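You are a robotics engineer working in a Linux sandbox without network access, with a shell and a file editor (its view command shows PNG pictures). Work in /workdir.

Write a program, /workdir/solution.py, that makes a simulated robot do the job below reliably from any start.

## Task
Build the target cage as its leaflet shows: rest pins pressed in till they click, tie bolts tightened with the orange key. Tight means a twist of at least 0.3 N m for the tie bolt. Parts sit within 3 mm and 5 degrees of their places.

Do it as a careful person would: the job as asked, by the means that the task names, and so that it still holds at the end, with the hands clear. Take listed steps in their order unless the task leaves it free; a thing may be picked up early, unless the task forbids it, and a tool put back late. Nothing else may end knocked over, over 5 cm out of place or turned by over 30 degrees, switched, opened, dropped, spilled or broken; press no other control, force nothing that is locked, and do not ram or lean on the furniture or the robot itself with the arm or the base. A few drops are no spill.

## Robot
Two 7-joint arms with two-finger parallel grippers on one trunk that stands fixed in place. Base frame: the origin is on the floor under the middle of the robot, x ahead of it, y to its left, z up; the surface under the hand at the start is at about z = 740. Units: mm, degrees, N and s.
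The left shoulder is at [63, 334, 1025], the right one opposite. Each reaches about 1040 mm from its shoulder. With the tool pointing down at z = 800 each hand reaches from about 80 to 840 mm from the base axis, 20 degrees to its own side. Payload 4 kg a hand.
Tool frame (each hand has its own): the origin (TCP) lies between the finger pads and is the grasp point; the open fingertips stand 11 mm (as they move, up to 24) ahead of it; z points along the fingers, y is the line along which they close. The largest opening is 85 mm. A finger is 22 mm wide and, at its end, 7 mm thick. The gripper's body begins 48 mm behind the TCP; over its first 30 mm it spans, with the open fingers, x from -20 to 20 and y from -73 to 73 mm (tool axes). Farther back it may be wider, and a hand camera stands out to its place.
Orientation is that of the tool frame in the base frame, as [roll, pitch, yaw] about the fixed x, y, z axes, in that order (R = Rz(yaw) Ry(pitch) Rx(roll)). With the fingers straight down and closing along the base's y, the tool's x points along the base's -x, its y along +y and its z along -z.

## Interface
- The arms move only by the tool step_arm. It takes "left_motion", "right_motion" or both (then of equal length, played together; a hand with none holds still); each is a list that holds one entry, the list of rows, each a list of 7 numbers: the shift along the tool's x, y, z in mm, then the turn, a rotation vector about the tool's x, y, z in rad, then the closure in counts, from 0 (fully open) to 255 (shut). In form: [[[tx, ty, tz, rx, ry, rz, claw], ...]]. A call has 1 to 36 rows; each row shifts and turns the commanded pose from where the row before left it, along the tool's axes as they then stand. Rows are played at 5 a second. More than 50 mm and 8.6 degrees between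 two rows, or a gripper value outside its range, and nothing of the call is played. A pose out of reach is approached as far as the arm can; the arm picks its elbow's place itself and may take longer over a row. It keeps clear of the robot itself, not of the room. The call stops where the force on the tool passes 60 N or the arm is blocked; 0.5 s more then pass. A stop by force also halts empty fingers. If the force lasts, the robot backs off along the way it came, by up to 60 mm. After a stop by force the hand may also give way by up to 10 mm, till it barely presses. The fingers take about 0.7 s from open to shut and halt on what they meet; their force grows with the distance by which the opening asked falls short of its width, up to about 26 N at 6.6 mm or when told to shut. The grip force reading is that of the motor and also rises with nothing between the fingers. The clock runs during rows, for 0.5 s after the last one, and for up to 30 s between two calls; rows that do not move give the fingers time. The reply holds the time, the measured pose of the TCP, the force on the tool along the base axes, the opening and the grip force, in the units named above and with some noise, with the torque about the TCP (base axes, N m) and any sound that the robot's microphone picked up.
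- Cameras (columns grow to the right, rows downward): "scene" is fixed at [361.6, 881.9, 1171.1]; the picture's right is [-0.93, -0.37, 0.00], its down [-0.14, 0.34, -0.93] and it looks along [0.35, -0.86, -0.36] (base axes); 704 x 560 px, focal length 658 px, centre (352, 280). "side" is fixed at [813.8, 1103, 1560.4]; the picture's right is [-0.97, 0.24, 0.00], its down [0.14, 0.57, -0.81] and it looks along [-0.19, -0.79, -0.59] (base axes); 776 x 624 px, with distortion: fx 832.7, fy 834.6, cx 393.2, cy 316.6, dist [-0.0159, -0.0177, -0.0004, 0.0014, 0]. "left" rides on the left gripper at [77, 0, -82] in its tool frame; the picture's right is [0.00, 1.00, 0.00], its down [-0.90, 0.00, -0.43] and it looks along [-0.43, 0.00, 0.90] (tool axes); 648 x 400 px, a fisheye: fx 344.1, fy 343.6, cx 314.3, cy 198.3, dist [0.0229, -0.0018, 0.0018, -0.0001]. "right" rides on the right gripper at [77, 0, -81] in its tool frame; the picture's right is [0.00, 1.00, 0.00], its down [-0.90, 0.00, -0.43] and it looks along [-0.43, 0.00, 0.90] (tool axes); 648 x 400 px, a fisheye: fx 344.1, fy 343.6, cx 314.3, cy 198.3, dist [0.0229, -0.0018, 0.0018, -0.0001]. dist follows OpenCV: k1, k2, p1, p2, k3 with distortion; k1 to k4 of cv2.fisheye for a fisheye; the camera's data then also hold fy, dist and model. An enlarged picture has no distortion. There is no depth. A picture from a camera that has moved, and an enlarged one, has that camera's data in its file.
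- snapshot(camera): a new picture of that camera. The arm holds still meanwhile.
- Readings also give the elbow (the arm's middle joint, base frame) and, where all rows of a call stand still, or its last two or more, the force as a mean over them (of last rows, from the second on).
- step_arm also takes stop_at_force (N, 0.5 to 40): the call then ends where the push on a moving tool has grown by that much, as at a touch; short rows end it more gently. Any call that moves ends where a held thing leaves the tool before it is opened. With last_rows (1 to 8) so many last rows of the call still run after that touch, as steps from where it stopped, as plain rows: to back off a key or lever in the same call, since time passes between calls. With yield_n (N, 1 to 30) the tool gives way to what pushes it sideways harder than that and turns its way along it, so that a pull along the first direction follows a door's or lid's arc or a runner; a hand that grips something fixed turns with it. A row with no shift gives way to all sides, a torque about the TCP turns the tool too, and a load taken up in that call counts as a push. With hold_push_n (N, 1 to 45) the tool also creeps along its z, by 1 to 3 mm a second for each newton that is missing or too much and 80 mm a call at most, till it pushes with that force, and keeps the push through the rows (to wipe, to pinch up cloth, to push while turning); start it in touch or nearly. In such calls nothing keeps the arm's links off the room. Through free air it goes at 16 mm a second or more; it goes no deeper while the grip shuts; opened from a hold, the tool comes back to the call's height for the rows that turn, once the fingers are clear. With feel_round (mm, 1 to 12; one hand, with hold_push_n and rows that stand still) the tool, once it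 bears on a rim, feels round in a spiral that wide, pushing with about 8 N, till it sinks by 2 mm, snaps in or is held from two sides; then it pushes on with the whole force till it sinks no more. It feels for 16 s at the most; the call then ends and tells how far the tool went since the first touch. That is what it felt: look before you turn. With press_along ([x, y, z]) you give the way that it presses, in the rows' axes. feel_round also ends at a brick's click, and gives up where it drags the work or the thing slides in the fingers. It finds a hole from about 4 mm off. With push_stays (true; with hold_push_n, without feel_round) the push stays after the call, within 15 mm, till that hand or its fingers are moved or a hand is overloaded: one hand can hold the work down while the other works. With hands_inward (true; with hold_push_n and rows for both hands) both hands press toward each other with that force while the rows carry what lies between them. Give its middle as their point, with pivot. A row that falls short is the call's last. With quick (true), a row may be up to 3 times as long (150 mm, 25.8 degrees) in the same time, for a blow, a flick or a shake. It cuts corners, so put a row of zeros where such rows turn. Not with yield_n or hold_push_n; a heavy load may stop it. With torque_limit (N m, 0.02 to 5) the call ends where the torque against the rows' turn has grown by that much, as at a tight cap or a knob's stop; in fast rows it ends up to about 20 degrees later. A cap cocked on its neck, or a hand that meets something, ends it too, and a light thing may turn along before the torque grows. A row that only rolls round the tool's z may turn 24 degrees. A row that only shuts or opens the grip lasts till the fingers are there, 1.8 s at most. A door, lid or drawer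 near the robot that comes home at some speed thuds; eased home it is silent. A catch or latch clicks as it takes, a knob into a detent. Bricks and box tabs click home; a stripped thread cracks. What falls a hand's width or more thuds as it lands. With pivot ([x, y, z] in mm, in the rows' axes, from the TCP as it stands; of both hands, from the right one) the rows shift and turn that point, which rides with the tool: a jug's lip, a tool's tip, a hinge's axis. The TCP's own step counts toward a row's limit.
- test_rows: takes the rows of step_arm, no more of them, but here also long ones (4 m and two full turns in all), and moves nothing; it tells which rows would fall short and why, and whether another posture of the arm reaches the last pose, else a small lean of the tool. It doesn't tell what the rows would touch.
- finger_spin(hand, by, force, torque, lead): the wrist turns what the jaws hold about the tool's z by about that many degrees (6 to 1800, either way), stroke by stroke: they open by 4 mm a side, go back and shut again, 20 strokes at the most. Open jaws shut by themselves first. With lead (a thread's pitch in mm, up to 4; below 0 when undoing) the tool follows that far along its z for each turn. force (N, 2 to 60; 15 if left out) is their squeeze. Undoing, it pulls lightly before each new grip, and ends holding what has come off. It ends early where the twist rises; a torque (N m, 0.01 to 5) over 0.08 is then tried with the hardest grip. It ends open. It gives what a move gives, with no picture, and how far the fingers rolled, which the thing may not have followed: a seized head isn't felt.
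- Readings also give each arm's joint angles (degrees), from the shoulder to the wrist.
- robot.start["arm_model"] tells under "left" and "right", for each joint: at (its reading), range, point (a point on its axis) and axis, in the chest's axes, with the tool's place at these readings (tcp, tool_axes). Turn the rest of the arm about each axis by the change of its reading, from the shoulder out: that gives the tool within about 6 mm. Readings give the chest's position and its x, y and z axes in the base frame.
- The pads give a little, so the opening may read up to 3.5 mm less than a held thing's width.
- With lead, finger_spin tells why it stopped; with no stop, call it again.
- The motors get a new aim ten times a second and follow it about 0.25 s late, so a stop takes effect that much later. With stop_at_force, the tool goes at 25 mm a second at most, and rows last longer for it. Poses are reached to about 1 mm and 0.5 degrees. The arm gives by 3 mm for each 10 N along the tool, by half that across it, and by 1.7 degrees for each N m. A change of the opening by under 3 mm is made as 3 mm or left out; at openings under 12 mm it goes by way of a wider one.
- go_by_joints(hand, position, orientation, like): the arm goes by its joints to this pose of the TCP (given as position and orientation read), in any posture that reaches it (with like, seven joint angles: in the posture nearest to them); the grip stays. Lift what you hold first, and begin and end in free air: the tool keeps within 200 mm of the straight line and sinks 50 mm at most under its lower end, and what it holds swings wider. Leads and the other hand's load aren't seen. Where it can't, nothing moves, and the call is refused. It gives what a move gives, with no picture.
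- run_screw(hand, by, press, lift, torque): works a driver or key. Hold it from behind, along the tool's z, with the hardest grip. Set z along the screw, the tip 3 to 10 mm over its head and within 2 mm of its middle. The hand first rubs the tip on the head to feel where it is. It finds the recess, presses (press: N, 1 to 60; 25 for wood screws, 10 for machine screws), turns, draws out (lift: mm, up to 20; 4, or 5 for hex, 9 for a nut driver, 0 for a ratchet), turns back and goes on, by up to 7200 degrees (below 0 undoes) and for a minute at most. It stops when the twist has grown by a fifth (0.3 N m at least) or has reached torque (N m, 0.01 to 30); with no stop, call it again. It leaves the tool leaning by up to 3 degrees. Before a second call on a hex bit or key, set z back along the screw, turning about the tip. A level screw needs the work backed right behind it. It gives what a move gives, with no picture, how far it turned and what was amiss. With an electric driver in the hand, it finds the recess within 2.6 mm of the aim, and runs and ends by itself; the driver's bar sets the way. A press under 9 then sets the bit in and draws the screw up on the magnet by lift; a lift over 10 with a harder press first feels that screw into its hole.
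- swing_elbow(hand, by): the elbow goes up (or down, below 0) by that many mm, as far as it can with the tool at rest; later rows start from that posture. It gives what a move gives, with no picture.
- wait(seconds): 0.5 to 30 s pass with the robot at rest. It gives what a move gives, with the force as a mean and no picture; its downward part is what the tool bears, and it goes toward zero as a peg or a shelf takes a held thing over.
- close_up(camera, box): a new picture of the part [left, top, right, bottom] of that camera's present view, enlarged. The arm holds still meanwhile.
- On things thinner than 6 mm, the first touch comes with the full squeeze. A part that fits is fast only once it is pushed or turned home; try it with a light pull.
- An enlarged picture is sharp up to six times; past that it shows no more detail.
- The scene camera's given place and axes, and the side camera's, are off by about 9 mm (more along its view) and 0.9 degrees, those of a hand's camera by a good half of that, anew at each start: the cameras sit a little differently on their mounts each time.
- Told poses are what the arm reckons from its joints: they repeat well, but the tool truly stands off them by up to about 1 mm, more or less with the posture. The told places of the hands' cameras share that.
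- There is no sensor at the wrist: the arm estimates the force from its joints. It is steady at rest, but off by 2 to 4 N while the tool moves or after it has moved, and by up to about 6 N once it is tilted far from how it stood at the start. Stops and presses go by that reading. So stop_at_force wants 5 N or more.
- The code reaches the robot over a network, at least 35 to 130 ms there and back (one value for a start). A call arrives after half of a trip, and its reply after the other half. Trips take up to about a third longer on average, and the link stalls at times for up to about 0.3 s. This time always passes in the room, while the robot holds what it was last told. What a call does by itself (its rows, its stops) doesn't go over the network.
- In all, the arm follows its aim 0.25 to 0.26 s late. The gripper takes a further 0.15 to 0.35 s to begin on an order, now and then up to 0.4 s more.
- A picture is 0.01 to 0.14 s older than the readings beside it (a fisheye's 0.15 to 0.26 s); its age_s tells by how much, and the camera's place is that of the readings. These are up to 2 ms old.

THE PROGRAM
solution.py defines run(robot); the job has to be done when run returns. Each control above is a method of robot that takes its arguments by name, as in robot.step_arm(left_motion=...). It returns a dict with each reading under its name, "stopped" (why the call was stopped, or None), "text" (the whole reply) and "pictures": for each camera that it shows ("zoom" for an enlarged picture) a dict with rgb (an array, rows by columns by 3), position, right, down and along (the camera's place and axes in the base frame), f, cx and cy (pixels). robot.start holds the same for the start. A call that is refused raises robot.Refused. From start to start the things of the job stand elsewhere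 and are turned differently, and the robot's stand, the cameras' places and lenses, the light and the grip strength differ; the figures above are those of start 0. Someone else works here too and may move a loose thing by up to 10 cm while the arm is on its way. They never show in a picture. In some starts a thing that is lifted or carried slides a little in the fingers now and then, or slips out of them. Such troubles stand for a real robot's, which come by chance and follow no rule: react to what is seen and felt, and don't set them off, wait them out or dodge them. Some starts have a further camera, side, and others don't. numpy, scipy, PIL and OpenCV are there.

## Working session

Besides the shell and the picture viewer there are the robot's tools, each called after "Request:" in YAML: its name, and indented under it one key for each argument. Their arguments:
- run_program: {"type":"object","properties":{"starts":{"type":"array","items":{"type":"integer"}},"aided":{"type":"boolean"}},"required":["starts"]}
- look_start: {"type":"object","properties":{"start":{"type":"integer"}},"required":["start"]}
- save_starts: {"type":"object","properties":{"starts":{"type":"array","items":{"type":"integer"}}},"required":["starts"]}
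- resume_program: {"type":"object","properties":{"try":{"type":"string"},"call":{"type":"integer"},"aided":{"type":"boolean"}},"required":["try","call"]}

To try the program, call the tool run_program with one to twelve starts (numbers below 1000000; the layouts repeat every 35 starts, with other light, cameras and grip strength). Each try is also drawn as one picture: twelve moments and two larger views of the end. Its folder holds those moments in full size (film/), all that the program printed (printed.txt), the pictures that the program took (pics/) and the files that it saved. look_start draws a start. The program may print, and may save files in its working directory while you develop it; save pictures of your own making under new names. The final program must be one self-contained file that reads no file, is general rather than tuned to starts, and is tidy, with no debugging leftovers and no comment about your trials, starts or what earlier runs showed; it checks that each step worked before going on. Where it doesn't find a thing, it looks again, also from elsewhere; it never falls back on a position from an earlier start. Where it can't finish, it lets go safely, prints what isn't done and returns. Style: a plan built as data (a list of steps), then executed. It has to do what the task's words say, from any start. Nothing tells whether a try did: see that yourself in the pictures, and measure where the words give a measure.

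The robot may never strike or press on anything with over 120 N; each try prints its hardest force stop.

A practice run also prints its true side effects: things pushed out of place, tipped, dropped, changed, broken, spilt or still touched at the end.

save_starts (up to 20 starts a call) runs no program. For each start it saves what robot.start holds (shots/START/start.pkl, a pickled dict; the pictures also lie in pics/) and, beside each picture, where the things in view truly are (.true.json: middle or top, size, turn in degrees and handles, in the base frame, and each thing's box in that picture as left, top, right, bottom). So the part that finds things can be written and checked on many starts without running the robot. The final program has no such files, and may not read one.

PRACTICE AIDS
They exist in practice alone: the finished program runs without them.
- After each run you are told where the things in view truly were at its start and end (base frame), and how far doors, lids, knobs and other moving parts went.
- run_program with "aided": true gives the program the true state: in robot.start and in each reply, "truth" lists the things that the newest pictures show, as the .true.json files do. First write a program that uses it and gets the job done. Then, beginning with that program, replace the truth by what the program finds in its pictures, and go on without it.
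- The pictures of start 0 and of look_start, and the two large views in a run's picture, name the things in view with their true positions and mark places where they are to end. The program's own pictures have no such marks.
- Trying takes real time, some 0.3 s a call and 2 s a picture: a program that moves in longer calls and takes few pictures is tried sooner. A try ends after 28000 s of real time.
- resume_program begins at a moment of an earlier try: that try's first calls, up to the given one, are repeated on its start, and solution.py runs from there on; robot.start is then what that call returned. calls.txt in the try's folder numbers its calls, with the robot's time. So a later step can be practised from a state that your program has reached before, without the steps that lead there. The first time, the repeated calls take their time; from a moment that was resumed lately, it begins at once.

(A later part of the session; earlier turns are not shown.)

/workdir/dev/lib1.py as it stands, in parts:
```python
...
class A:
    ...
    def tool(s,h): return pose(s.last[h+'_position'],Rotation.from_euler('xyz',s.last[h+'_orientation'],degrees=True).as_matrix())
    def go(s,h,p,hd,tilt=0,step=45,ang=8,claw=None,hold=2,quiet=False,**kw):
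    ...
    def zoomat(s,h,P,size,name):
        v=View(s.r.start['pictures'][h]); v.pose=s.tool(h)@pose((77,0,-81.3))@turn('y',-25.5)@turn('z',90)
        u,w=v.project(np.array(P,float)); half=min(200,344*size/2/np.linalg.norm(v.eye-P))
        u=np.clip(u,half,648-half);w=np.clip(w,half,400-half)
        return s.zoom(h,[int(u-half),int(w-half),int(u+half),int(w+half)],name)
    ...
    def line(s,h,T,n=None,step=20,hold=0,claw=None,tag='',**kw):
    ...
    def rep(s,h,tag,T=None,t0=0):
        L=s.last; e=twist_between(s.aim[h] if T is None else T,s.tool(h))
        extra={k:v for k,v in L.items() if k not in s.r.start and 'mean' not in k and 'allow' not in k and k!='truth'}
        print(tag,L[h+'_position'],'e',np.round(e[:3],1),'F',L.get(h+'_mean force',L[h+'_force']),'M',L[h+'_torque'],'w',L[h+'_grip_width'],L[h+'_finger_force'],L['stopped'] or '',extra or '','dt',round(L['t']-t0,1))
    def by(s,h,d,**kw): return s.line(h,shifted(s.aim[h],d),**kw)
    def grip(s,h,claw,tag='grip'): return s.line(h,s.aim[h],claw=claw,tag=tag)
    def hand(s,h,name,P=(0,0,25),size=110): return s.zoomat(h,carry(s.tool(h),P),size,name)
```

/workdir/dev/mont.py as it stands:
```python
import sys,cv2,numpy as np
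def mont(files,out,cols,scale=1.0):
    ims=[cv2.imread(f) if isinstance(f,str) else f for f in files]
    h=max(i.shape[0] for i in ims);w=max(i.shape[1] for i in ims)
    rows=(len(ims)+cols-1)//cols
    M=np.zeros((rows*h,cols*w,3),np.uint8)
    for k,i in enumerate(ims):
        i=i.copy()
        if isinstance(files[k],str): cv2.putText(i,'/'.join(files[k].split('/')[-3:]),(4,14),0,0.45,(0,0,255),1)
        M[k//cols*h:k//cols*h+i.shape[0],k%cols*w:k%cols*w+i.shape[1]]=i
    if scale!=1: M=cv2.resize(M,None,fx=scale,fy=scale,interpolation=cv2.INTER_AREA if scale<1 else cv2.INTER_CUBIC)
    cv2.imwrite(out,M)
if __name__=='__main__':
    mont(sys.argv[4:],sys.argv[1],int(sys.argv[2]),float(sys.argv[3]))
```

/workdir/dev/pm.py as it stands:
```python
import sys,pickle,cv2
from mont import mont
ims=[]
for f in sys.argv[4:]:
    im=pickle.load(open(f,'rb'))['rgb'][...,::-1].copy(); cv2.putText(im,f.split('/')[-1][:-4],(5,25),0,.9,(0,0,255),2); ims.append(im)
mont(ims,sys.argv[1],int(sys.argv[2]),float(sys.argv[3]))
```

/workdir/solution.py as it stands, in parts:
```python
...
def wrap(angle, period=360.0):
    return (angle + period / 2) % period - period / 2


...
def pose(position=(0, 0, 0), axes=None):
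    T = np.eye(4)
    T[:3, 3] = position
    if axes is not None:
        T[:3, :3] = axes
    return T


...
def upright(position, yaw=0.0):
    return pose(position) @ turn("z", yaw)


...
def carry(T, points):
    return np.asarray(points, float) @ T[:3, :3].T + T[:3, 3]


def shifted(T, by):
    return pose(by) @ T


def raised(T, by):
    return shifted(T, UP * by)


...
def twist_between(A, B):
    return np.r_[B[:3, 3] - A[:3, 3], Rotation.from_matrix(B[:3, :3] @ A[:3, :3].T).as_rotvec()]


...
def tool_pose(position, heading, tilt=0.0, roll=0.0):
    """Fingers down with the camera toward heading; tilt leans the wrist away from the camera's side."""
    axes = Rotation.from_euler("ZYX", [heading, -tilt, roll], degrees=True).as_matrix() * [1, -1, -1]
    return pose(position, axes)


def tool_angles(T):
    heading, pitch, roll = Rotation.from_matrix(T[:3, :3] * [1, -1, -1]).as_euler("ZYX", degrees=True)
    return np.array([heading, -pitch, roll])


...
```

Request:
run_program:
  starts: [7]

```text
start 7: the program ran to its end; ended at 220 s after 141 calls; force stops 0; side effects: none; picture: runs/007_start7/film.png
truly, at the start (base frame, mm): cage base plate middle [567.0, -38.0, 747.0], turned -89.0 degrees; hexagon post middle [406.0, 222.0, 770.0], turned 4.0 degrees; hexagon post middle [637.0, 97.0, 770.0], turned -26.0 degrees; hexagon post middle [391.0, 104.0, 770.0], turned -167.0 degrees; hexagon post middle [332.0, 162.0, 770.0], turned 140.0 degrees; hexagon post middle [548.0, 241.0, 770.0], turned -174.0 degrees; hexagon post middle [451.0, 250.0, 770.0], turned -85.0 degrees; hexagon post middle [392.0, 176.0, 770.0], turned 146.0 degrees; hexagon post middle [688.0, 236.0, 770.0], turned -65.0 degrees; long cage bar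 middle [359.0, -24.0, 748.0], turned -99.0 degrees; short cage bar middle [476.0, -98.0, 748.0], turned -90.0 degrees; long cage bar middle [429.0, -30.0, 748.0], turned -86.0 degrees; short cage bar middle [481.0, 39.0, 748.0], turned -91.0 degrees; tie bolt middle [533.0, -195.0, 814.0], turned -86.0 degrees; tie bolt middle [537.0, -259.0, 814.0], turned -86.0 degrees; tie bolt middle [593.0, -192.0, 814.0], turned -86.0 degrees
truly, at the end (base frame, mm): cage base plate middle [562.0, -38.0, 747.0], turned -92.0 degrees; hexagon post middle [406.0, 222.0, 770.0], turned 1.0 degrees; hexagon post middle [595.0, -119.0, 776.0], turned -58.0 degrees; hexagon post middle [529.0, 43.0, 776.0], turned 178.0 degrees; hexagon post middle [332.0, 162.0, 770.0], turned 140.0 degrees; hexagon post middle [601.0, 41.0, 776.0], turned -179.0 degrees; hexagon post middle [535.0, -120.0, 784.0], turned -59.0 degrees; hexagon post middle [392.0, 176.0, 770.0], turned 146.0 degrees; hexagon post middle [688.0, 236.0, 770.0], turned -65.0 degrees; long cage bar middle [359.0, -24.0, 748.0], turned -99.0 degrees; short cage bar middle [476.0, -98.0, 748.0], turned -90.0 degrees; long cage bar middle [429.0, -30.0, 748.0], turned -86.0 degrees; short cage bar middle [481.0, 39.0, 748.0], turned -91.0 degrees; tie bolt middle [500.0, -219.0, 815.0], turned -87.0 degrees; tie bolt middle [518.0, -283.0, 814.0], turned -76.0 degrees; tie bolt middle [561.0, -207.0, 814.0], turned -76.0 degrees
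left hand): it sank and bears again, or is held from two sides; the commanded pose is now the measured one
grip [597.3, 40.8, 793.2] e [-0.1  0.  -0.1] F [0.52, -1.72, 0.96] M [0.19, 0.06, 0.07] w 45.2 0.1   dt 1.2
up [597.7, 40.7, 873.8] e [ 0.3 -0.1  0.5] F [-0.11, -1.06, 0.83] M [0.34, -0.17, -0.02] w 45.2 0.0   dt 1.4
down [445.7, 252.7, 784.8] e [ 0.1  0.2 -0.6] F [-0.5, -1.3, 0.0] M [0.04, -0.17, 0.16] w 45.2 0.1   dt 1.6
grip [445.3, 252.8, 784.9] e [-0.3  0.3 -0.5] F [-0.1, -1.84, 0.95] M [0.21, 0.02, 0.08] w 22.0 44.4   dt 1.8
lift [446.1, 252.6, 874.7] e [ 0.5  0.1 -0.7] F [-0.73, -0.85, -1.41] M [-0.07, -0.36, -0.06] w 22.0 43.3   dt 1.8
hover [530.0, -117.8, 803.1] e [ 0.8  0.1 -0.6] F [-0.14, -0.64, -0.86] M [0.01, -0.11, -0.09] w 22.0 44.6   dt 1.4
guard [530.0, -118.3, 798.9] e [ 0.8 -0.4 10.2] F [-0.4, -0.7, 0.4] M [0.28, -0.03, -0.01] w 22.0 43.6 stopped in row 6 (left hand): the force on the tool changed by as much as was asked; the commanded pose now lies on the row's line, as far along as the tool got {'stopped in row 6 (left hand)': "the force on the tool changed by as much as was asked; the commanded pose now lies on the row's line, as far along as the tool got"} dt 1.9
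feel [528.5, -119.9, 798.8] e [-1.5 -1.6 -0.1] F [-0.35, -0.41, 7.37] M [0.24, -0.14, -0.04] w 22.0 43.6  {'the left tool went since the first touch': [-1.8, -1.4, -0.1]} dt 17.2
t: 216.9
left_position: [528.5, -119.9, 798.8]
left_orientation: [179.7, -30.6, 0.7]
left_force: [1.4, 0.3, 7.1]
left_mean force: [-0.35, -0.41, 7.37]
left_torque: [0.24, -0.14, -0.04]
left_grip_width: 22.0
left_finger_force: 43.6
left_joint angles: [66.0, 51.9, 19.0, 85.0, 21.8, 28.8, -74.7]
left_elbow: [200.2, 29.1, 1283.0]
right_position: [328.2, -479.8, 1079.7]
right_orientation: [179.3, 0.0, -30.0]
right_force: [0.4, 0.7, 0.0]
right_mean force: [0.55, 0.75, 0.0]
right_torque: [-0.14, 0.13, 0.03]
right_grip_width: 34.8
right_finger_force: 0.1
right_joint angles: [-17.4, -0.6, 11.2, 100.9, 0.8, 79.6, -1.5]
right_elbow: [56.0, -333.9, 1446.0]
left joints allow a turn about the tool's z of: [280.0, -160.0]
the left tool went since the first touch: [-1.8, -1.4, -0.1]
chest position: [-0.1, -0.1, 1025.1]
chest axes: [[1.0, 0.0, 0.0002], [0.0, 1.0, 0.0], [-0.0002, 0.0, 1.0]]
grip [528.4, -119.9, 798.8] e [-0.1  0.   0. ] F [0.08, -0.68, -0.26] M [0.21, -0.04, -0.02] w 45.2 0.0   dt 1.8
up [527.4, -119.1, 873.0] e [-1.1  0.8 -5.8] F [-0.15, -0.32, 0.09] M [0.13, -0.06, -0.15] w 45.2 0.1   dt 1.5
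```

```bash
cd /workdir; grep -v '^\(left_\|right_\|chest\|t:\)' runs/007_start7/printed.txt | sed 's/{.stopped in row.*}//; s/; the commanded pose.*got//' | cut -c1-230; python dev/pm.py v/g.png 4 0.6 runs/007_start7/pin{A0,B0,side,C0,D0,E0,F0,D1,F1,C2,D2,F2}.pkl
```

```text
down [384.5, -236.6, 800.8] e [-0.6  0.1 -0.2] F [-0.3, -1.4, 0.8] M [0.31, 0.04, 0.22] w 34.8 0.0   dt 1.5
grip [384.9, -236.4, 800.7] e [-0.2  0.3 -0.3] F [0.09, -1.06, -0.25] M [0.26, 0.09, 0.15] w 14.8 43.9   dt 1.4
lift [385.2, -236.4, 821.3] e [0.1 0.3 0.3] F [0.5, 1.1, -0.5] M [-0.09, 0.18, -0.11] w 14.8 44.2   dt 0.8
lift [385.1, -236.2, 861.0] e [-0.   0.5  0. ] F [0.08, -0.31, 0.38] M [-0.01, -0.06, -0.08] w 14.8 43.8   dt 1.4
in0 [554.3, -2.9, 803.7] e [ 0.3  0.3 -0.4] F [-0.51, -0.61, 0.07] M [-0.01, -0.12, 0.06] w 14.8 44.0   dt 1.3
in1 [554.1, -2.9, 802.3] e [ 0.1  0.3 -0.6] F [-0.85, -0.76, 0.6] M [0.07, -0.2, 0.04] w 14.8 43.9   dt 1.1
in2 [554.1, -2.9, 801.3] e [ 0.1  0.3 -0.4] F [0.21, -0.52, 1.2] M [0.06, 0.01, 0.08] w 14.8 44.1   dt 1.2
in3 [554.1, -2.9, 800.3] e [ 0.1  0.3 -0.2] F [0.42, -0.25, 0.81] M [0.05, 0.01, 0.07] w 14.8 43.1   dt 1.2
in4 [554.0, -2.9, 799.2] e [ 0.   0.3 -0.1] F [0.19, -0.06, 1.07] M [0.09, 0.0, 0.08] w 14.8 43.6   dt 1.2
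in5 [554.2, -3.0, 797.8] e [ 0.2  0.2 -0.3] F [0.04, 0.56, 1.21] M [0.0, -0.05, 0.1] w 14.8 43.8   dt 1.1
in6 [554.3, -2.7, 796.5] e [ 0.3  0.5 -0.4] F [1.19, -0.09, 0.8] M [0.14, 0.15, 0.04] w 14.8 43.9   dt 1.2
in7 [554.0, -2.7, 795.4] e [ 0.   0.5 -0.3] F [1.4, -0.81, 0.91] M [0.22, 0.19, 0.08] w 14.8 43.9   dt 1.2
in8 [554.1, -2.8, 794.4] e [ 0.1  0.4 -0.1] F [1.26, -0.57, 1.05] M [0.13, 0.21, 0.02] w 14.8 43.7   dt 1.1
in9 [554.3, -3.6, 794.3] e [ 0.3 -0.4  1. ] F [-0.48, -1.71, 2.56] M [-0.08, 0.02, -0.02] w 14.8 43.6   dt 1.2
in10 [554.3, -3.7, 793.2] e [ 0.3 -0.5  1.1] F [-0.12, -2.46, 3.69] M [-0.05, 0.07, 0.02] w 14.8 43.8   dt 1.1
in11 [554.3, -3.6, 792.3] e [ 0.3 -0.4  1.4] F [-0.55, -2.96, 5.09] M [0.01, 0.07, 0.04] w 14.8 43.5   dt 1.2
in12 [554.3, -3.6, 791.8] e [ 0.3 -0.4  2.1] F [-0.83, -3.13, 5.76] M [-0.01, 0.08, 0.04] w 14.8 44.2   dt 1.1
in13 [554.2, -3.6, 790.4] e [ 0.2 -0.4  1.9] F [-0.81, -3.99, 5.89] M [0.05, 0.12, 0.06] w 14.8 43.5   dt 1.2
in14 [554.2, -3.6, 790.3] e [ 0.2 -0.4  3. ] F [-0.82, -4.05, 6.18] M [0.06, 0.12, 0.05] w 14.8 44.3   dt 1.2
in15 [554.3, -3.6, 789.9] e [ 0.3 -0.4  3.8] F [-1.31, -4.4, 7.62] M [0.05, 0.12, 0.06] w 14.8 44.0   dt 1.1
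in16 [554.4, -3.6, 789.5] e [ 0.4 -0.4  4.6] F [-1.71, -4.72, 8.99] M [0.06, 0.14, 0.06] w 14.8 43.5   dt 1.2
in17 [554.4, -3.6, 789.1] e [ 0.4 -0.4  5.4] F [-2.22, -5.07, 10.49] M [0.03, 0.17, 0.06] w 14.8 43.7   dt 1.1
in18 [554.4, -3.6, 788.9] e [ 0.4 -0.4  6.4] F [-2.74, -5.45, 12.07] M [0.03, 0.19, 0.07] w 14.8 43.2   dt 1.2
in19 [554.3, -3.6, 784.8] e [ 0.3 -0.4  3.5] F [-1.45, -5.06, 10.09] M [0.14, 0.18, 0.07] w 14.8 43.8  {'heard': 'snap'} dt 1.1
in20 [554.3, -3.6, 784.8] e [ 0.3 -0.4  4.7] F [-1.65, -5.3, 11.22] M [0.15, 0.19, 0.05] w 14.8 44.2   dt 1.2
in21 [554.3, -3.6, 784.8] e [ 0.3 -0.4  5.9] F [-2.17, -5.67, 12.77] M [0.12, 0.19, 0.08] w 14.8 43.5   dt 1.1
in22 [554.3, -3.6, 784.8] e [ 0.3 -0.4  7.1] F [-2.69, -6.04, 14.36] M [0.11, 0.21, 0.06] w 14.8 43.8   dt 1.2
in23 [554.3, -3.5, 784.8] e [ 0.3 -0.3  8.3] F [-3.7, -6.79, 17.5] M [0.1, 0.24, 0.07] w 14.8 43.9   dt 1.2
in24 [554.4, -3.5, 784.8] e [ 0.4 -0.3  9.5] F [-4.21, -7.18, 19.11] M [0.09, 0.27, 0.06] w 14.8 44.0   dt 1.1
in25 [554.4, -3.5, 784.8] e [ 0.4 -0.3 10.7] F [-4.73, -7.56, 20.7] M [0.07, 0.26, 0.06] w 14.8 43.6   dt 1.2
grip [554.3, -3.6, 784.7] e [ 0.3 -0.4 10.6] F [0.17, -1.27, 1.54] M [0.26, 0.04, 0.04] w 35.2 0.2   dt 1.6
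up [554.5, -2.3, 844.0] e [ 0.5  0.9 -0.1] F [0.52, -0.49, 1.01] M [0.1, 0.16, -0.06] w 35.2 0.1   dt 1.5
down [381.7, -192.3, 801.0] e [-0.4  0.5  0. ] F [0.0, 0.9, 0.5] M [-0.22, 0.03, 0.07] w 35.2 0.1   dt 1.5
grip [381.7, -192.4, 801.0] e [-0.4  0.4  0. ] F [0.13, 0.77, 0.57] M [-0.23, 0.06, 0.06] w 14.8 44.1   dt 1.2
lift [381.7, -192.2, 821.8] e [-0.4  0.6  0.8] F [0.0, 0.5, -0.7] M [-0.06, 0.14, -0.04] w 14.8 43.6   dt 0.8
lift [382.1, -192.0, 861.1] e [0.  0.8 0.1] F [0.09, -0.33, 0.51] M [0.02, 0.08, -0.1] w 14.8 43.6   dt 1.4
guard [556.0, -70.5, 795.0] e [-0.2  0.7 13.7] F [1.1, 0.8, 0.9] M [-0.08, 0.21, 0.13] w 14.8 43.5 stopped in row 9 (right hand): the force on the tool changed by as much as was asked  dt 2.4
right joints allow a turn about the tool's z of: [190.0, -240.0]
stopped in row 9 (right hand): the force on the tool changed by as much as was asked
push [558.2, -71.3, 788.6] e [ 2.2 -0.8 -6.4] F [-3.03, -2.19, 16.96] M [-0.17, 0.18, 0.1] w 14.5 43.4   dt 1.3
right joints allow a turn about the tool's z of: [190.0, -240.0]
grip [558.1, -71.3, 788.6] e [-0.1  0.   0. ] F [0.13, 0.91, 0.9] M [-0.08, 0.04, 0.08] w 35.2 0.0   dt 1.7
up [555.9, -70.8, 847.3] e [ -2.3   0.5 -11.3] F [-0.64, -0.38, 0.75] M [0.12, -0.15, -0.02] w 35.2 0.0   dt 1.4
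down [387.4, -280.6, 792.9] e [0.3 0.  2.3] F [-1.7, 1.5, 8.2] M [-0.1, -0.17, 0.03] w 35.2 0.3   dt 1.5
grip [387.5, -280.2, 793.9] e [0.4 0.4 3.3] F [-2.09, 1.02, 8.41] M [-0.14, -0.23, -0.14] w 0.0 33.4   dt 1.6
lift [386.8, -280.3, 810.9] e [-0.3  0.3  0.3] F [-0.7, -0.6, -0.4] M [-0.05, -0.19, -0.18] w 0.0 33.8 stopped in row 1 (right hand): the held thing left the tool; the commanded pose is now the measured one  dt 0.9
lift [386.7, -280.4, 851.4] e [-0.1 -0.1  0.5] F [-0.31, -0.46, 0.96] M [0.14, 0.01, -0.21] w 0.0 34.3   dt 1.3
guard [585.4, -36.7, 780.5] e [ 0.4  0.  -0.8] F [-1.2, 0.1, 0.9] M [-0.04, -0.08, 0.19] w 0.0 34.0   dt 3.0
feel [590.5, -38.0, 777.8] e [ 5.5 -1.3 -3.5] F [-1.2, 0.44, 8.66] M [0.13, 0.23, -0.1] w 0.0 34.3  {'the right tool went since the first touch': [5.0, -1.4, 0.0]} dt 17.4
right joints allow a turn about the tool's z of: [180.0, -230.0]
the right tool went since the first touch: [5.0, -1.4, 0.0]
grip [590.4, -38.3, 777.6] e [-0.1 -0.3 -0.2] F [0.32, -0.11, 1.27] M [0.01, 0.25, -0.02] w 34.8 0.1   dt 1.8
up [590.0, -42.2, 842.1] e [-0.5 -4.2 -5.7] F [-0.09, 0.26, 0.86] M [-0.13, 0.0, 0.01] w 34.8 0.1   dt 1.5
down [390.4, 103.5, 786.8] e [-0.6 -0.5 -0.2] F [1.1, -0.6, 1.5] M [0.18, -0.06, 0.1] w 45.2 0.0   dt 1.5
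grip [390.4, 103.6, 786.9] e [-0.6 -0.4 -0.1] F [1.12, -0.51, 1.48] M [0.17, -0.07, 0.1] w 22.0 43.9   dt 1.4
lift [390.3, 103.7, 876.9] e [-0.7 -0.3 -0.1] F [-0.38, -1.29, -0.32] M [0.14, -0.27, -0.09] w 22.0 43.7   dt 1.6
hover [529.2, 41.6, 805.6] e [-0.4 -0.5  0.3] F [1.61, -1.81, -0.24] M [0.17, 0.13, 0.09] w 22.0 44.2   dt 1.4
guard [529.1, 41.8, 794.0] e [-0.5 -0.3  3.7] F [0.0, -1.2, 1.3] M [0.28, -0.13, 0.05] w 22.0 43.6 stopped in row 8 (left hand): the force on the tool changed by as much as was asked  dt 2.6
grip [529.1, 41.8, 794.0] e [0. 0. 0.] F [-0.01, -1.45, 0.98] M [0.24, -0.1, 0.04] w 45.2 0.1   dt 1.2
up [529.8, 41.8, 874.4] e [0.7 0.  0.4] F [0.83, 0.19, 1.12] M [-0.04, -0.01, 0.0] w 45.2 0.1   dt 1.7
down [631.4, 99.2, 785.6] e [-0.2 -0.4  0.2] F [-0.1, -1.0, -0.5] M [0.15, -0.12, 0.08] w 45.2 0.1   dt 1.6
grip [631.5, 99.3, 785.8] e [-0.1 -0.3  0.4] F [-0.15, -0.99, -0.37] M [0.16, -0.11, 0.1] w 22.0 44.0   dt 1.8
lift [631.5, 99.2, 874.6] e [-0.1 -0.4 -0.8] F [-0.91, -0.96, -1.44] M [0.08, -0.34, -0.19] w 22.0 43.8   dt 1.7
hover [601.0, -112.1, 803.9] e [-0.1 -0.5  0.2] F [-0.1, -1.16, -1.34] M [0.15, -0.1, -0.01] w 22.0 43.8   dt 1.4
guard [600.8, -112.6, 798.0] e [-0.3 -1.   9.3] F [-0.8, -1.2, -1.3] M [0.16, -0.33, 0.02] w 22.0 43.8 stopped in row 7 (left hand): the force on the tool changed by as much as was asked  dt 2.0
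feel [591.5, -113.8, 792.6] e [-9.3 -1.2 -5.4] F [-1.04, -1.01, 6.92] M [0.17, -0.27, 0.03] w 22.0 43.8  {'the left tool went since the first touch': [-9.3, -1.3, 0.1]} dt 14.6
left joints allow a turn about the tool's z of: [200.0, -250.0]
the left tool went since the first touch: [-9.3, -1.3, 0.1]
grip [591.5, -113.6, 792.6] e [0.  0.2 0. ] F [0.45, -1.04, -0.56] M [0.3, -0.11, -0.03] w 45.2 0.1   dt 1.6
up [589.6, -111.2, 865.3] e [-1.9  2.6 -7.3] F [-0.77, -2.12, -0.09] M [0.22, -0.09, -0.06] w 45.2 0.1   dt 1.5
down [545.0, 241.0, 786.0] e [ 0.1  0.3 -0.6] F [0.6, -1.4, 0.1] M [0.3, -0.03, -0.08] w 45.2 0.0   dt 1.6
grip [545.1, 241.1, 786.2] e [ 0.2  0.4 -0.4] F [0.64, -1.35, 0.07] M [0.3, -0.04, -0.08] w 22.0 43.9   dt 1.8
lift [544.7, 240.9, 876.2] e [-0.2  0.2 -0.4] F [-0.33, -0.95, 0.0] M [0.24, -0.15, -0.11] w 22.0 43.5   dt 1.7
hover [600.5, 43.7, 803.8] e [ 0.5  0.5 -1.1] F [0.62, -0.33, -1.59] M [-0.05, -0.06, -0.05] w 22.0 43.8   dt 1.4
guard [601.1, 43.3, 800.2] e [ 1.1  0.1 10.3] F [-1.4, -0.6, 0.7] M [-0.02, -0.14, 0.07] w 22.0 43.9 stopped in row 6 (left hand): the force on the tool changed by as much as was asked  dt 1.7
feel [597.4, 40.8, 793.3] e [-3.7 -2.5 -6.9] F [-0.89, -0.44, 7.11] M [0.22, 0.06, 0.08] w 22.0 44.0 stopped in row 2 (left hand): it sank and bears again, or is held from two sides; the commanded pose is now the measured one {'th
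left joints allow a turn about the tool's z of: [250.0, -180.0]
the left tool went since the first touch: [-3.9, -2.6, -6.9]
stopped in row 2 (left hand): it sank and bears again, or is held from two sides; the commanded pose is now the measured one
grip [597.3, 40.8, 793.2] e [-0.1  0.  -0.1] F [0.52, -1.72, 0.96] M [0.19, 0.06, 0.07] w 45.2 0.1   dt 1.2
up [597.7, 40.7, 873.8] e [ 0.3 -0.1  0.5] F [-0.11, -1.06, 0.83] M [0.34, -0.17, -0.02] w 45.2 0.0   dt 1.4
down [445.7, 252.7, 784.8] e [ 0.1  0.2 -0.6] F [-0.5, -1.3, 0.0] M [0.04, -0.17, 0.16] w 45.2 0.1   dt 1.6
grip [445.3, 252.8, 784.9] e [-0.3  0.3 -0.5] F [-0.1, -1.84, 0.95] M [0.21, 0.02, 0.08] w 22.0 44.4   dt 1.8
lift [446.1, 252.6, 874.7] e [ 0.5  0.1 -0.7] F [-0.73, -0.85, -1.41] M [-0.07, -0.36, -0.06] w 22.0 43.3   dt 1.8
hover [530.0, -117.8, 803.1] e [ 0.8  0.1 -0.6] F [-0.14, -0.64, -0.86] M [0.01, -0.11, -0.09] w 22.0 44.6   dt 1.4
guard [530.0, -118.3, 798.9] e [ 0.8 -0.4 10.2] F [-0.4, -0.7, 0.4] M [0.28, -0.03, -0.01] w 22.0 43.6 stopped in row 6 (left hand): the force on the tool changed by as much as was asked  dt 1.9
feel [528.5, -119.9, 798.8] e [-1.5 -1.6 -0.1] F [-0.35, -0.41, 7.37] M [0.24, -0.14, -0.04] w 22.0 43.6  {'the left tool went since the first touch': [-1.8, -1.4, -0.1]} dt 17.2
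left joints allow a turn about the tool's z of: [280.0, -160.0]
the left tool went since the first touch: [-1.8, -1.4, -0.1]
grip [528.4, -119.9, 798.8] e [-0.1  0.   0. ] F [0.08, -0.68, -0.26] M [0.21, -0.04, -0.02] w 45.2 0.0   dt 1.8
up [527.4, -119.1, 873.0] e [-1.1  0.8 -5.8] F [-0.15, -0.32, 0.09] M [0.13, -0.06, -0.15] w 45.2 0.1   dt 1.5
```

View /workdir/v/g.png

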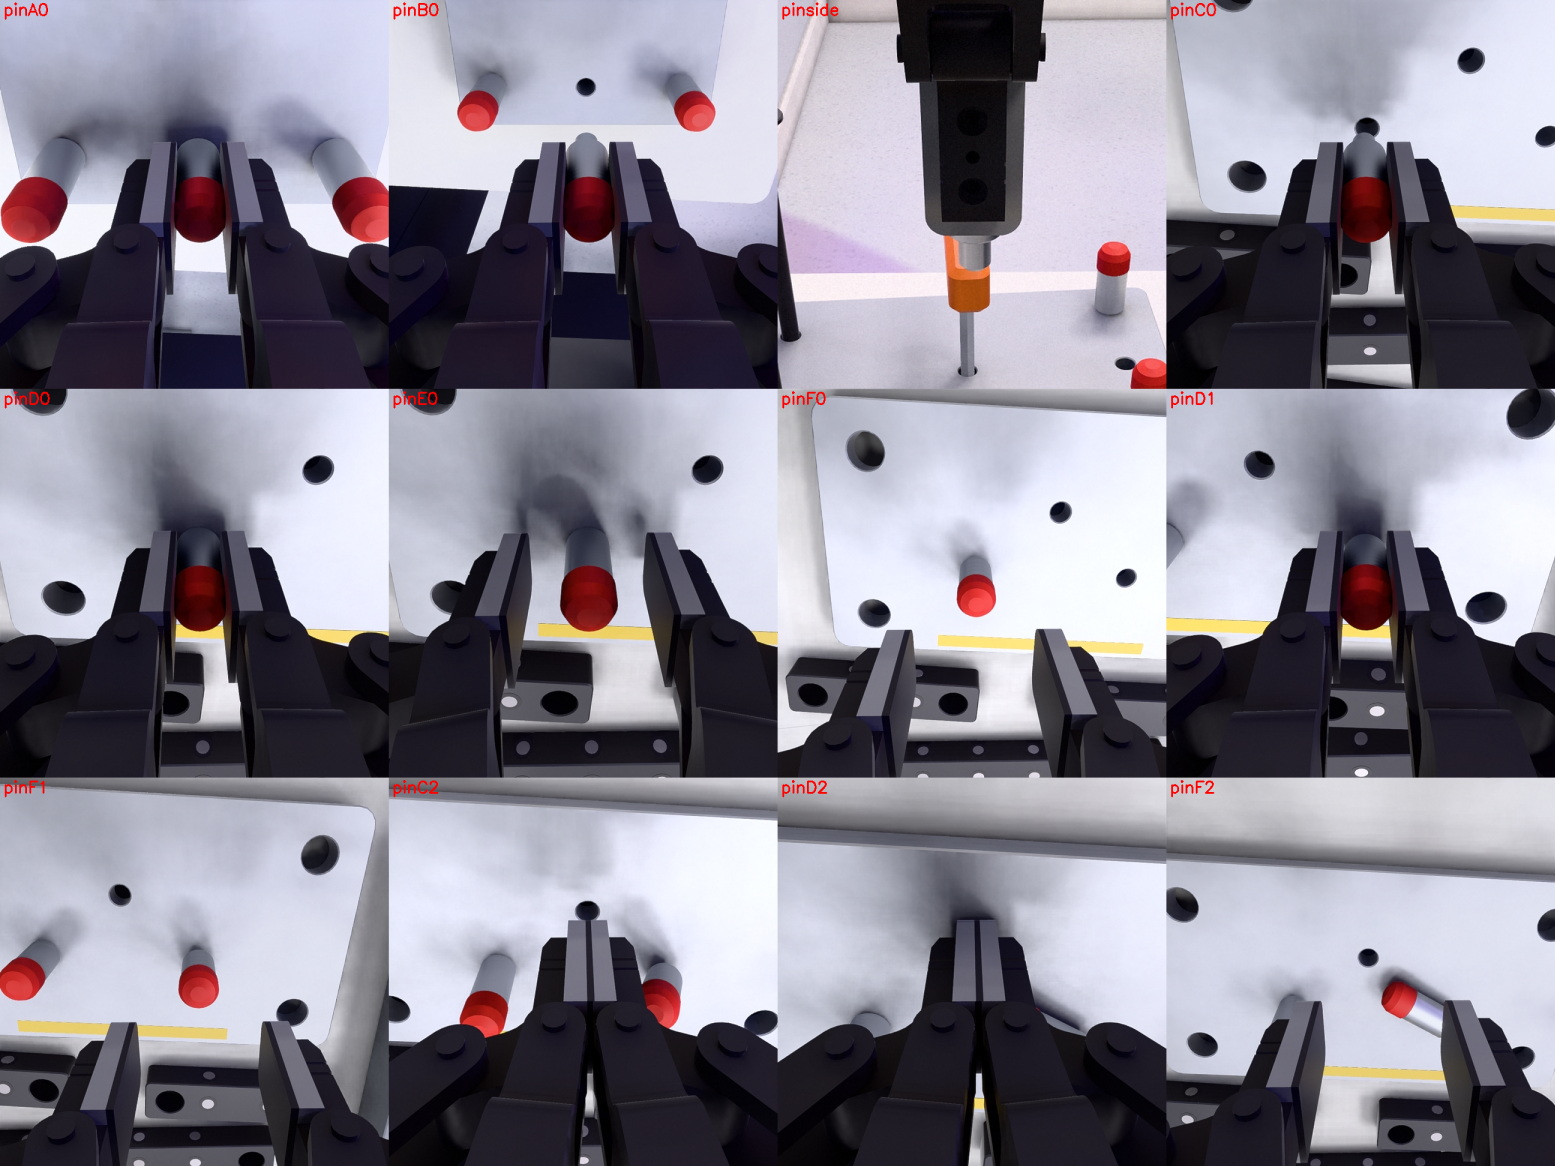

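```bash
cd /workdir; python dev/pm.py v/g.png 4 0.6 runs/007_start7/post{A0,C0,D0,F0,A1,C1,D1,F1,C2,E2,C3,F3}.pkl; cat runs/007_start7/calls.txt | head -8; ls runs/007_start7 | head -80 | tr '\n' ' '
```

```text
1 6.4 s step_arm
2 11.8 s step_arm
3 13.3 s step_arm
4 14.7 s step_arm
5 14.8 s close_up
6 15.5 s step_arm
7 16.9 s step_arm
8 17.0 s close_up
calls.txt film film.png pics pinA0.pkl pinA1.pkl pinA2.pkl pinB0.pkl pinB1.pkl pinB2.pkl pinC0.pkl pinC1.pkl pinC2.pkl pinD0.pkl pinD1.pkl pinD2.pkl pinE0.pkl pinE1.pkl pinE2.pkl pinF0.pkl pinF1.pkl pinF2.pkl pinside.pkl postA0.pkl postA1.pkl postA2.pkl postA3.pkl postB0.pkl postB1.pkl postB2.pkl postB3.pkl postC0.pkl postC1.pkl postC2.pkl postC3.pkl postD0.pkl postD1.pkl postD2.pkl postD3.pkl postE0.pkl postE1.pkl postE2.pkl postE3.pkl postF0.pkl postF1.pkl postF2.pkl postF3.pkl printed.txt solution.py 
```

View /workdir/v/g.png

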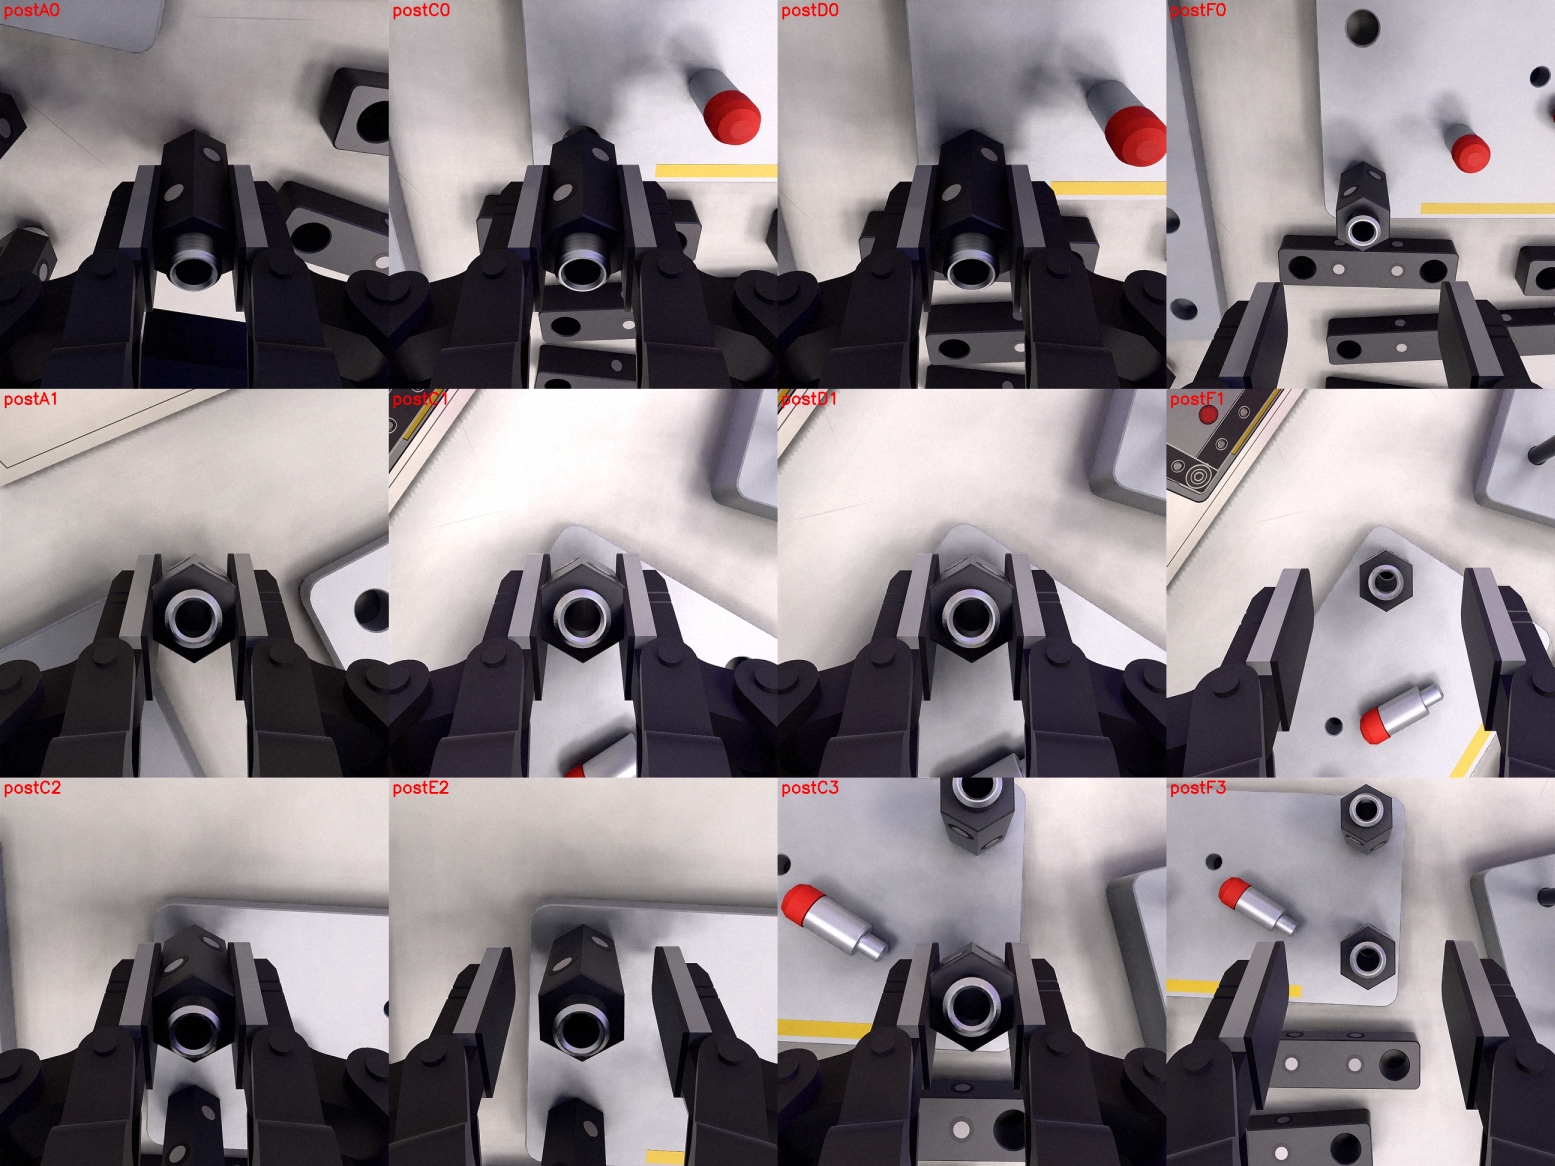

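```bash
cd /workdir; cat >> dev/lib1.py <<'E'
    def sync(s,h):
        e=twist_between(s.aim[h],s.tool(h))
        if np.linalg.norm(e[:3])>1.2 or np.linalg.norm(e[3:])>.008: s.aim[h]=s.tool(h)
    def to(s,h,T,**kw):
        hd,tl,_=tool_angles(T); s.go(h,T[:3,3],hd,tl,quiet=True,**kw)
    def fetch(s,h,G,open_,z,tag):
        s.by(h,(0,0,max(0,z-s.aim[h][2,3])),step=45,tag='rise'); s.sync(h)
        s.to(h,raised(G,z-G[2,3]),claw=open_); s.line(h,G,step=35,hold=1,tag=tag+' down'); s.grip(h,255)
        s.by(h,(0,0,z-G[2,3]),step=40,hold=2,tag='lift'); s.hand(h,tag+'A')
    def put(s,h,G,open_,tag,hover=10,extra=3,tol=2.5):
        z=s.aim[h][2,3]; s.to(h,raised(G,z-G[2,3]),hold=0); s.line(h,raised(G,hover),step=40,hold=2,tag='hover'); s.hand(h,tag+'B')
        s.line(h,raised(G,-extra),step=3,stop_at_force=7,tag=tag+' guard')
        for d in ((1.5,0),(-1.5,0),(0,1.5),(0,-1.5),(1.5,1.5),(-1.5,-1.5),(-1.5,1.5),(1.5,-1.5)):
            if s.tool(h)[2,3]<G[2,3]+tol: break
            z=s.tool(h)[2,3]-G[2,3]; s.line(h,shifted(G,(*d,z+3)),hold=1,tag='retry'); s.line(h,shifted(G,(*d,-extra)),step=3,stop_at_force=7,tag=tag+' guard')
        s.grip(h,open_); s.by(h,(0,0,70),step=40,hold=2,tag='up'); s.sync(h); s.zoomat(h,G[:3,3],160,tag+'C')
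E
sed -i "s/if k not in s.r.start and 'mean' not in k/if k not in s.r.start and 'stopped' not in k and 'mean' not in k/; s/L\['stopped'\] or '',extra/(L['stopped'] or '')[:70],extra/" dev/lib1.py
cat > dev/e2.py <<'E'
def run(robot):
    a=A(robot); P=upright((567.2,-37.5,753.3),-89.3); h='left'
    a.go('right',(330,-480,1080),-30,quiet=True)
    def G(p,hd,tilt,back): return tool_pose(p,hd,tilt)@pose((0,0,-back))
    def post(i,p,yaw,hole,z):
        tilt=15; a.fetch(h,G((*p,778),wrap(yaw+10,60)-10,tilt,12),130,z+130,f'p{i}')
        a.put(h,G(carry(P,(*hole,z-754+31)),0.7,tilt,12),130,f'p{i}')
    post(0,(391,104),-167,(80,36),754); post(1,(637,97),-26,(80,-36),754); post(2,(548,241),-174,(-80,36),754); post(3,(451,250),-85,(-80,-36),754)
    for i,(p,yaw,y,tilt) in enumerate((((429,-30),-86,36,25),((359,-24),-99,-36,0))):
        dz=2+11*np.sin(np.radians(tilt))
        a.fetch(h,G((*p,739.3+dz),yaw,tilt,24),130,890,f'l{i}'); a.put(h,G(carry(P,(0,y,45+dz)),-89.3,tilt,24),130,f'l{i}')
    post(4,(406,222),4,(80,36),815); post(5,(688,236),-65,(80,-36),815)
    a.fetch(h,G((481,39,739.3+5),-91,15,24),130,950,'s0'); a.put(h,G(carry(P,(80,0,106+5)),0.7,15,24),130,'s0')
    a.go(h,(330,480,1080),30,quiet=True); h='right'; P=upright((566.5,-37.0,753.3),-89.1)
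    for i,(p,y,tilt) in enumerate((((532.7,-194.9),-36,0),((593,-192),36,20))):
        g=lambda q:G(np.array(q)+[0,0,-7+9*np.tan(np.radians(tilt))],4,tilt,24)
        a.fetch(h,g((*p,884.5)),170,1065,f'b{i}'); a.hand(h,f'b{i}D',(0,0,130),110)
        T=g(carry(P,(80,y,122+10))); a.to(h,raised(T,135)); a.hand(h,f'b{i}E',(0,0,130),110); a.put(h,T,170,f'b{i}',hover=132,tol=15)
    T=G((454.9,-232.1,830),-86.15+180,0,10)
    a.fetch(h,T,140,1010,'k'); a.hand(h,'kD',(0,0,70),110)
    a.go(h,(450,-100,1010),90,quiet=True); a.go('left',(450,110,1010),-90,75,quiet=True); a.zoomat('left',np.array([450,-100,960.]),140,'keyside'); a.go('left',(330,480,1080),30,quiet=True)
    q=carry(P,(80,-36,0)); a.go(h,(q[0],q[1],1010),60,quiet=True); a.hand(h,'kE',(0,0,100),110)
E
cat src/[abc]_*.py dev/lib1.py dev/e2.py > solution.py
```

```text
(no output)
```

Request:
run_program:
  starts: [7]

```text
start 7: the program crashed; ended at 210 s after 162 calls; force stops 0; side effects: tc bolt0 is still touched; picture: runs/008_start7/film.png
truly, at the start (base frame, mm): cage base plate middle [567.0, -38.0, 747.0], turned -89.0 degrees; hexagon post middle [406.0, 222.0, 770.0], turned 4.0 degrees; hexagon post middle [637.0, 97.0, 770.0], turned -26.0 degrees; hexagon post middle [391.0, 104.0, 770.0], turned -167.0 degrees; hexagon post middle [332.0, 162.0, 770.0], turned 140.0 degrees; hexagon post middle [548.0, 241.0, 770.0], turned -174.0 degrees; hexagon post middle [451.0, 250.0, 770.0], turned -85.0 degrees; hexagon post middle [392.0, 176.0, 770.0], turned 146.0 degrees; hexagon post middle [688.0, 236.0, 770.0], turned -65.0 degrees; long cage bar middle [359.0, -24.0, 748.0], turned -99.0 degrees; short cage bar middle [476.0, -98.0, 748.0], turned -90.0 degrees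; long cage bar middle [429.0, -30.0, 748.0], turned -86.0 degrees; short cage bar middle [481.0, 39.0, 748.0], turned -91.0 degrees; tie bolt middle [533.0, -195.0, 814.0], turned -86.0 degrees; tie bolt middle [537.0, -259.0, 814.0], turned -86.0 degrees; tie bolt middle [593.0, -192.0, 814.0], turned -86.0 degrees
truly, at the end (base frame, mm): cage base plate middle [567.0, -38.0, 747.0], turned -89.0 degrees; hexagon post middle [604.0, -118.0, 837.0], turned 0.0 degrees; hexagon post middle [532.0, -117.0, 777.0], turned 1.0 degrees; hexagon post middle [604.0, -117.0, 776.0], turned -179.0 degrees; hexagon post middle [332.0, 162.0, 770.0], turned 140.0 degrees; hexagon post middle [602.0, 42.0, 776.0], turned -179.0 degrees; hexagon post middle [520.0, 89.0, 751.0], turned -40.0 degrees; hexagon post middle [392.0, 176.0, 770.0], turned 146.0 degrees; hexagon post middle [408.0, 31.0, 751.0], turned -58.0 degrees; long cage bar middle [532.0, -38.0, 788.0], turned -90.0 degrees; short cage bar middle [476.0, -98.0, 748.0], turned -90.0 degrees; long cage bar middle [603.0, -37.0, 807.0], turned -89.0 degrees; short cage bar middle [573.0, -89.0, 827.0], turned 12.0 degrees; tie bolt middle [532.0, -118.0, 948.0], turned -86.0 degrees; tie bolt middle [537.0, -259.0, 814.0], turned -86.0 degrees; tie bolt middle [593.0, -191.0, 814.0], turned -87.0 degrees
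force on the tool changed by as much  dt 1.5
retry [561.0, -118.8, 893.1] e [0.5 0.3 0.1] F [-0.6, -0.9, -2.0] M [0.21, -0.24, -0.03] w 24.0 43.6   dt 0.9
s0 guard [561.3, -118.5, 890.3] e [0.8 0.6 5.8] F [-0.7, -1.2, 0.4] M [0.26, -0.21, -0.05] w 24.0 43.7 stopped in row 3 (left hand): the force on the tool changed by as much  dt 1.5
retry [559.7, -116.5, 893.3] e [-0.8 -0.4  0. ] F [0.0, -1.1, -0.4] M [0.18, -0.22, -0.11] w 24.0 43.7   dt 0.9
s0 guard [560.7, -117.1, 889.8] e [ 0.2 -1.   5.3] F [0.5, -0.8, 5.9] M [0.15, -0.18, 0.09] w 24.0 43.6   dt 1.2
grip [560.7, -117.1, 889.8] e [ 0.2 -1.   5.3] F [-0.32, -1.19, 0.46] M [0.22, -0.12, 0.07] w 42.0 0.0   dt 1.6
up [560.4, -116.1, 954.8] e [-0.1 -0.   0.3] F [0.13, -0.88, -0.18] M [0.13, 0.01, -0.08] w 42.0 0.1   dt 1.3
rise [330.5, -480.3, 1080.4] e [ 0.5 -0.3  0.4] F [1.77, 0.38, -0.12] M [-0.07, 0.22, -0.05] w 85.2 0.2   dt 0.7
b0 down [532.5, -195.1, 901.2] e [-0.2 -0.2 -0.3] F [0.3, 0.1, 1.3] M [-0.1, 0.16, 0.03] w 28.5 0.1   dt 1.8
grip [532.5, -195.1, 901.4] e [-0.2 -0.2 -0.1] F [0.29, 0.06, 1.23] M [-0.09, 0.15, 0.02] w 13.2 43.6   dt 1.3
lift [532.5, -195.4, 1065.0] e [-0.2 -0.5  0. ] F [-0.8, 0.59, 1.26] M [-0.17, -0.03, 0.0] w 13.2 43.9   dt 2.0
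hover [531.6, -117.3, 1034.3] e [-0.2  0.3  0. ] F [-1.1, 0.9, 0.06] M [-0.1, -0.06, 0.13] w 13.2 43.8   dt 1.2
Traceback (most recent call last):
  File "solution.py", line 506, in run
    T=g(carry(P,(80,y,122+10))); a.to(h,raised(T,135)); a.hand(h,f'b{i}E',(0,0,130),110); a.put(h,T,170,f'b{i}',hover=132,tol=15)
                                                                                          ~~~~~^^^^^^^^^^^^^^^^^^^^^^^^^^^^^^^^^^
  File "solution.py", line 484, in put
    s.line(h,raised(G,-extra),step=3,stop_at_force=7,tag=tag+' guard')
    ~~~~~~^^^^^^^^^^^^^^^^^^^^^^^^^^^^^^^^^^^^^^^^^^^^^^^^^^^^^^^^^^^^
  File "solution.py", line 462, in line
    t0=s.last['t']; s.last=L=s.r.step_arm(**{h+'_motion':[rows]},**kw)
                             ~~~~~~~~~~~~^^^^^^^^^^^^^^^^^^^^^^^^^^^^^
Refused: the rows must be a list of 1 to 36 entries
```

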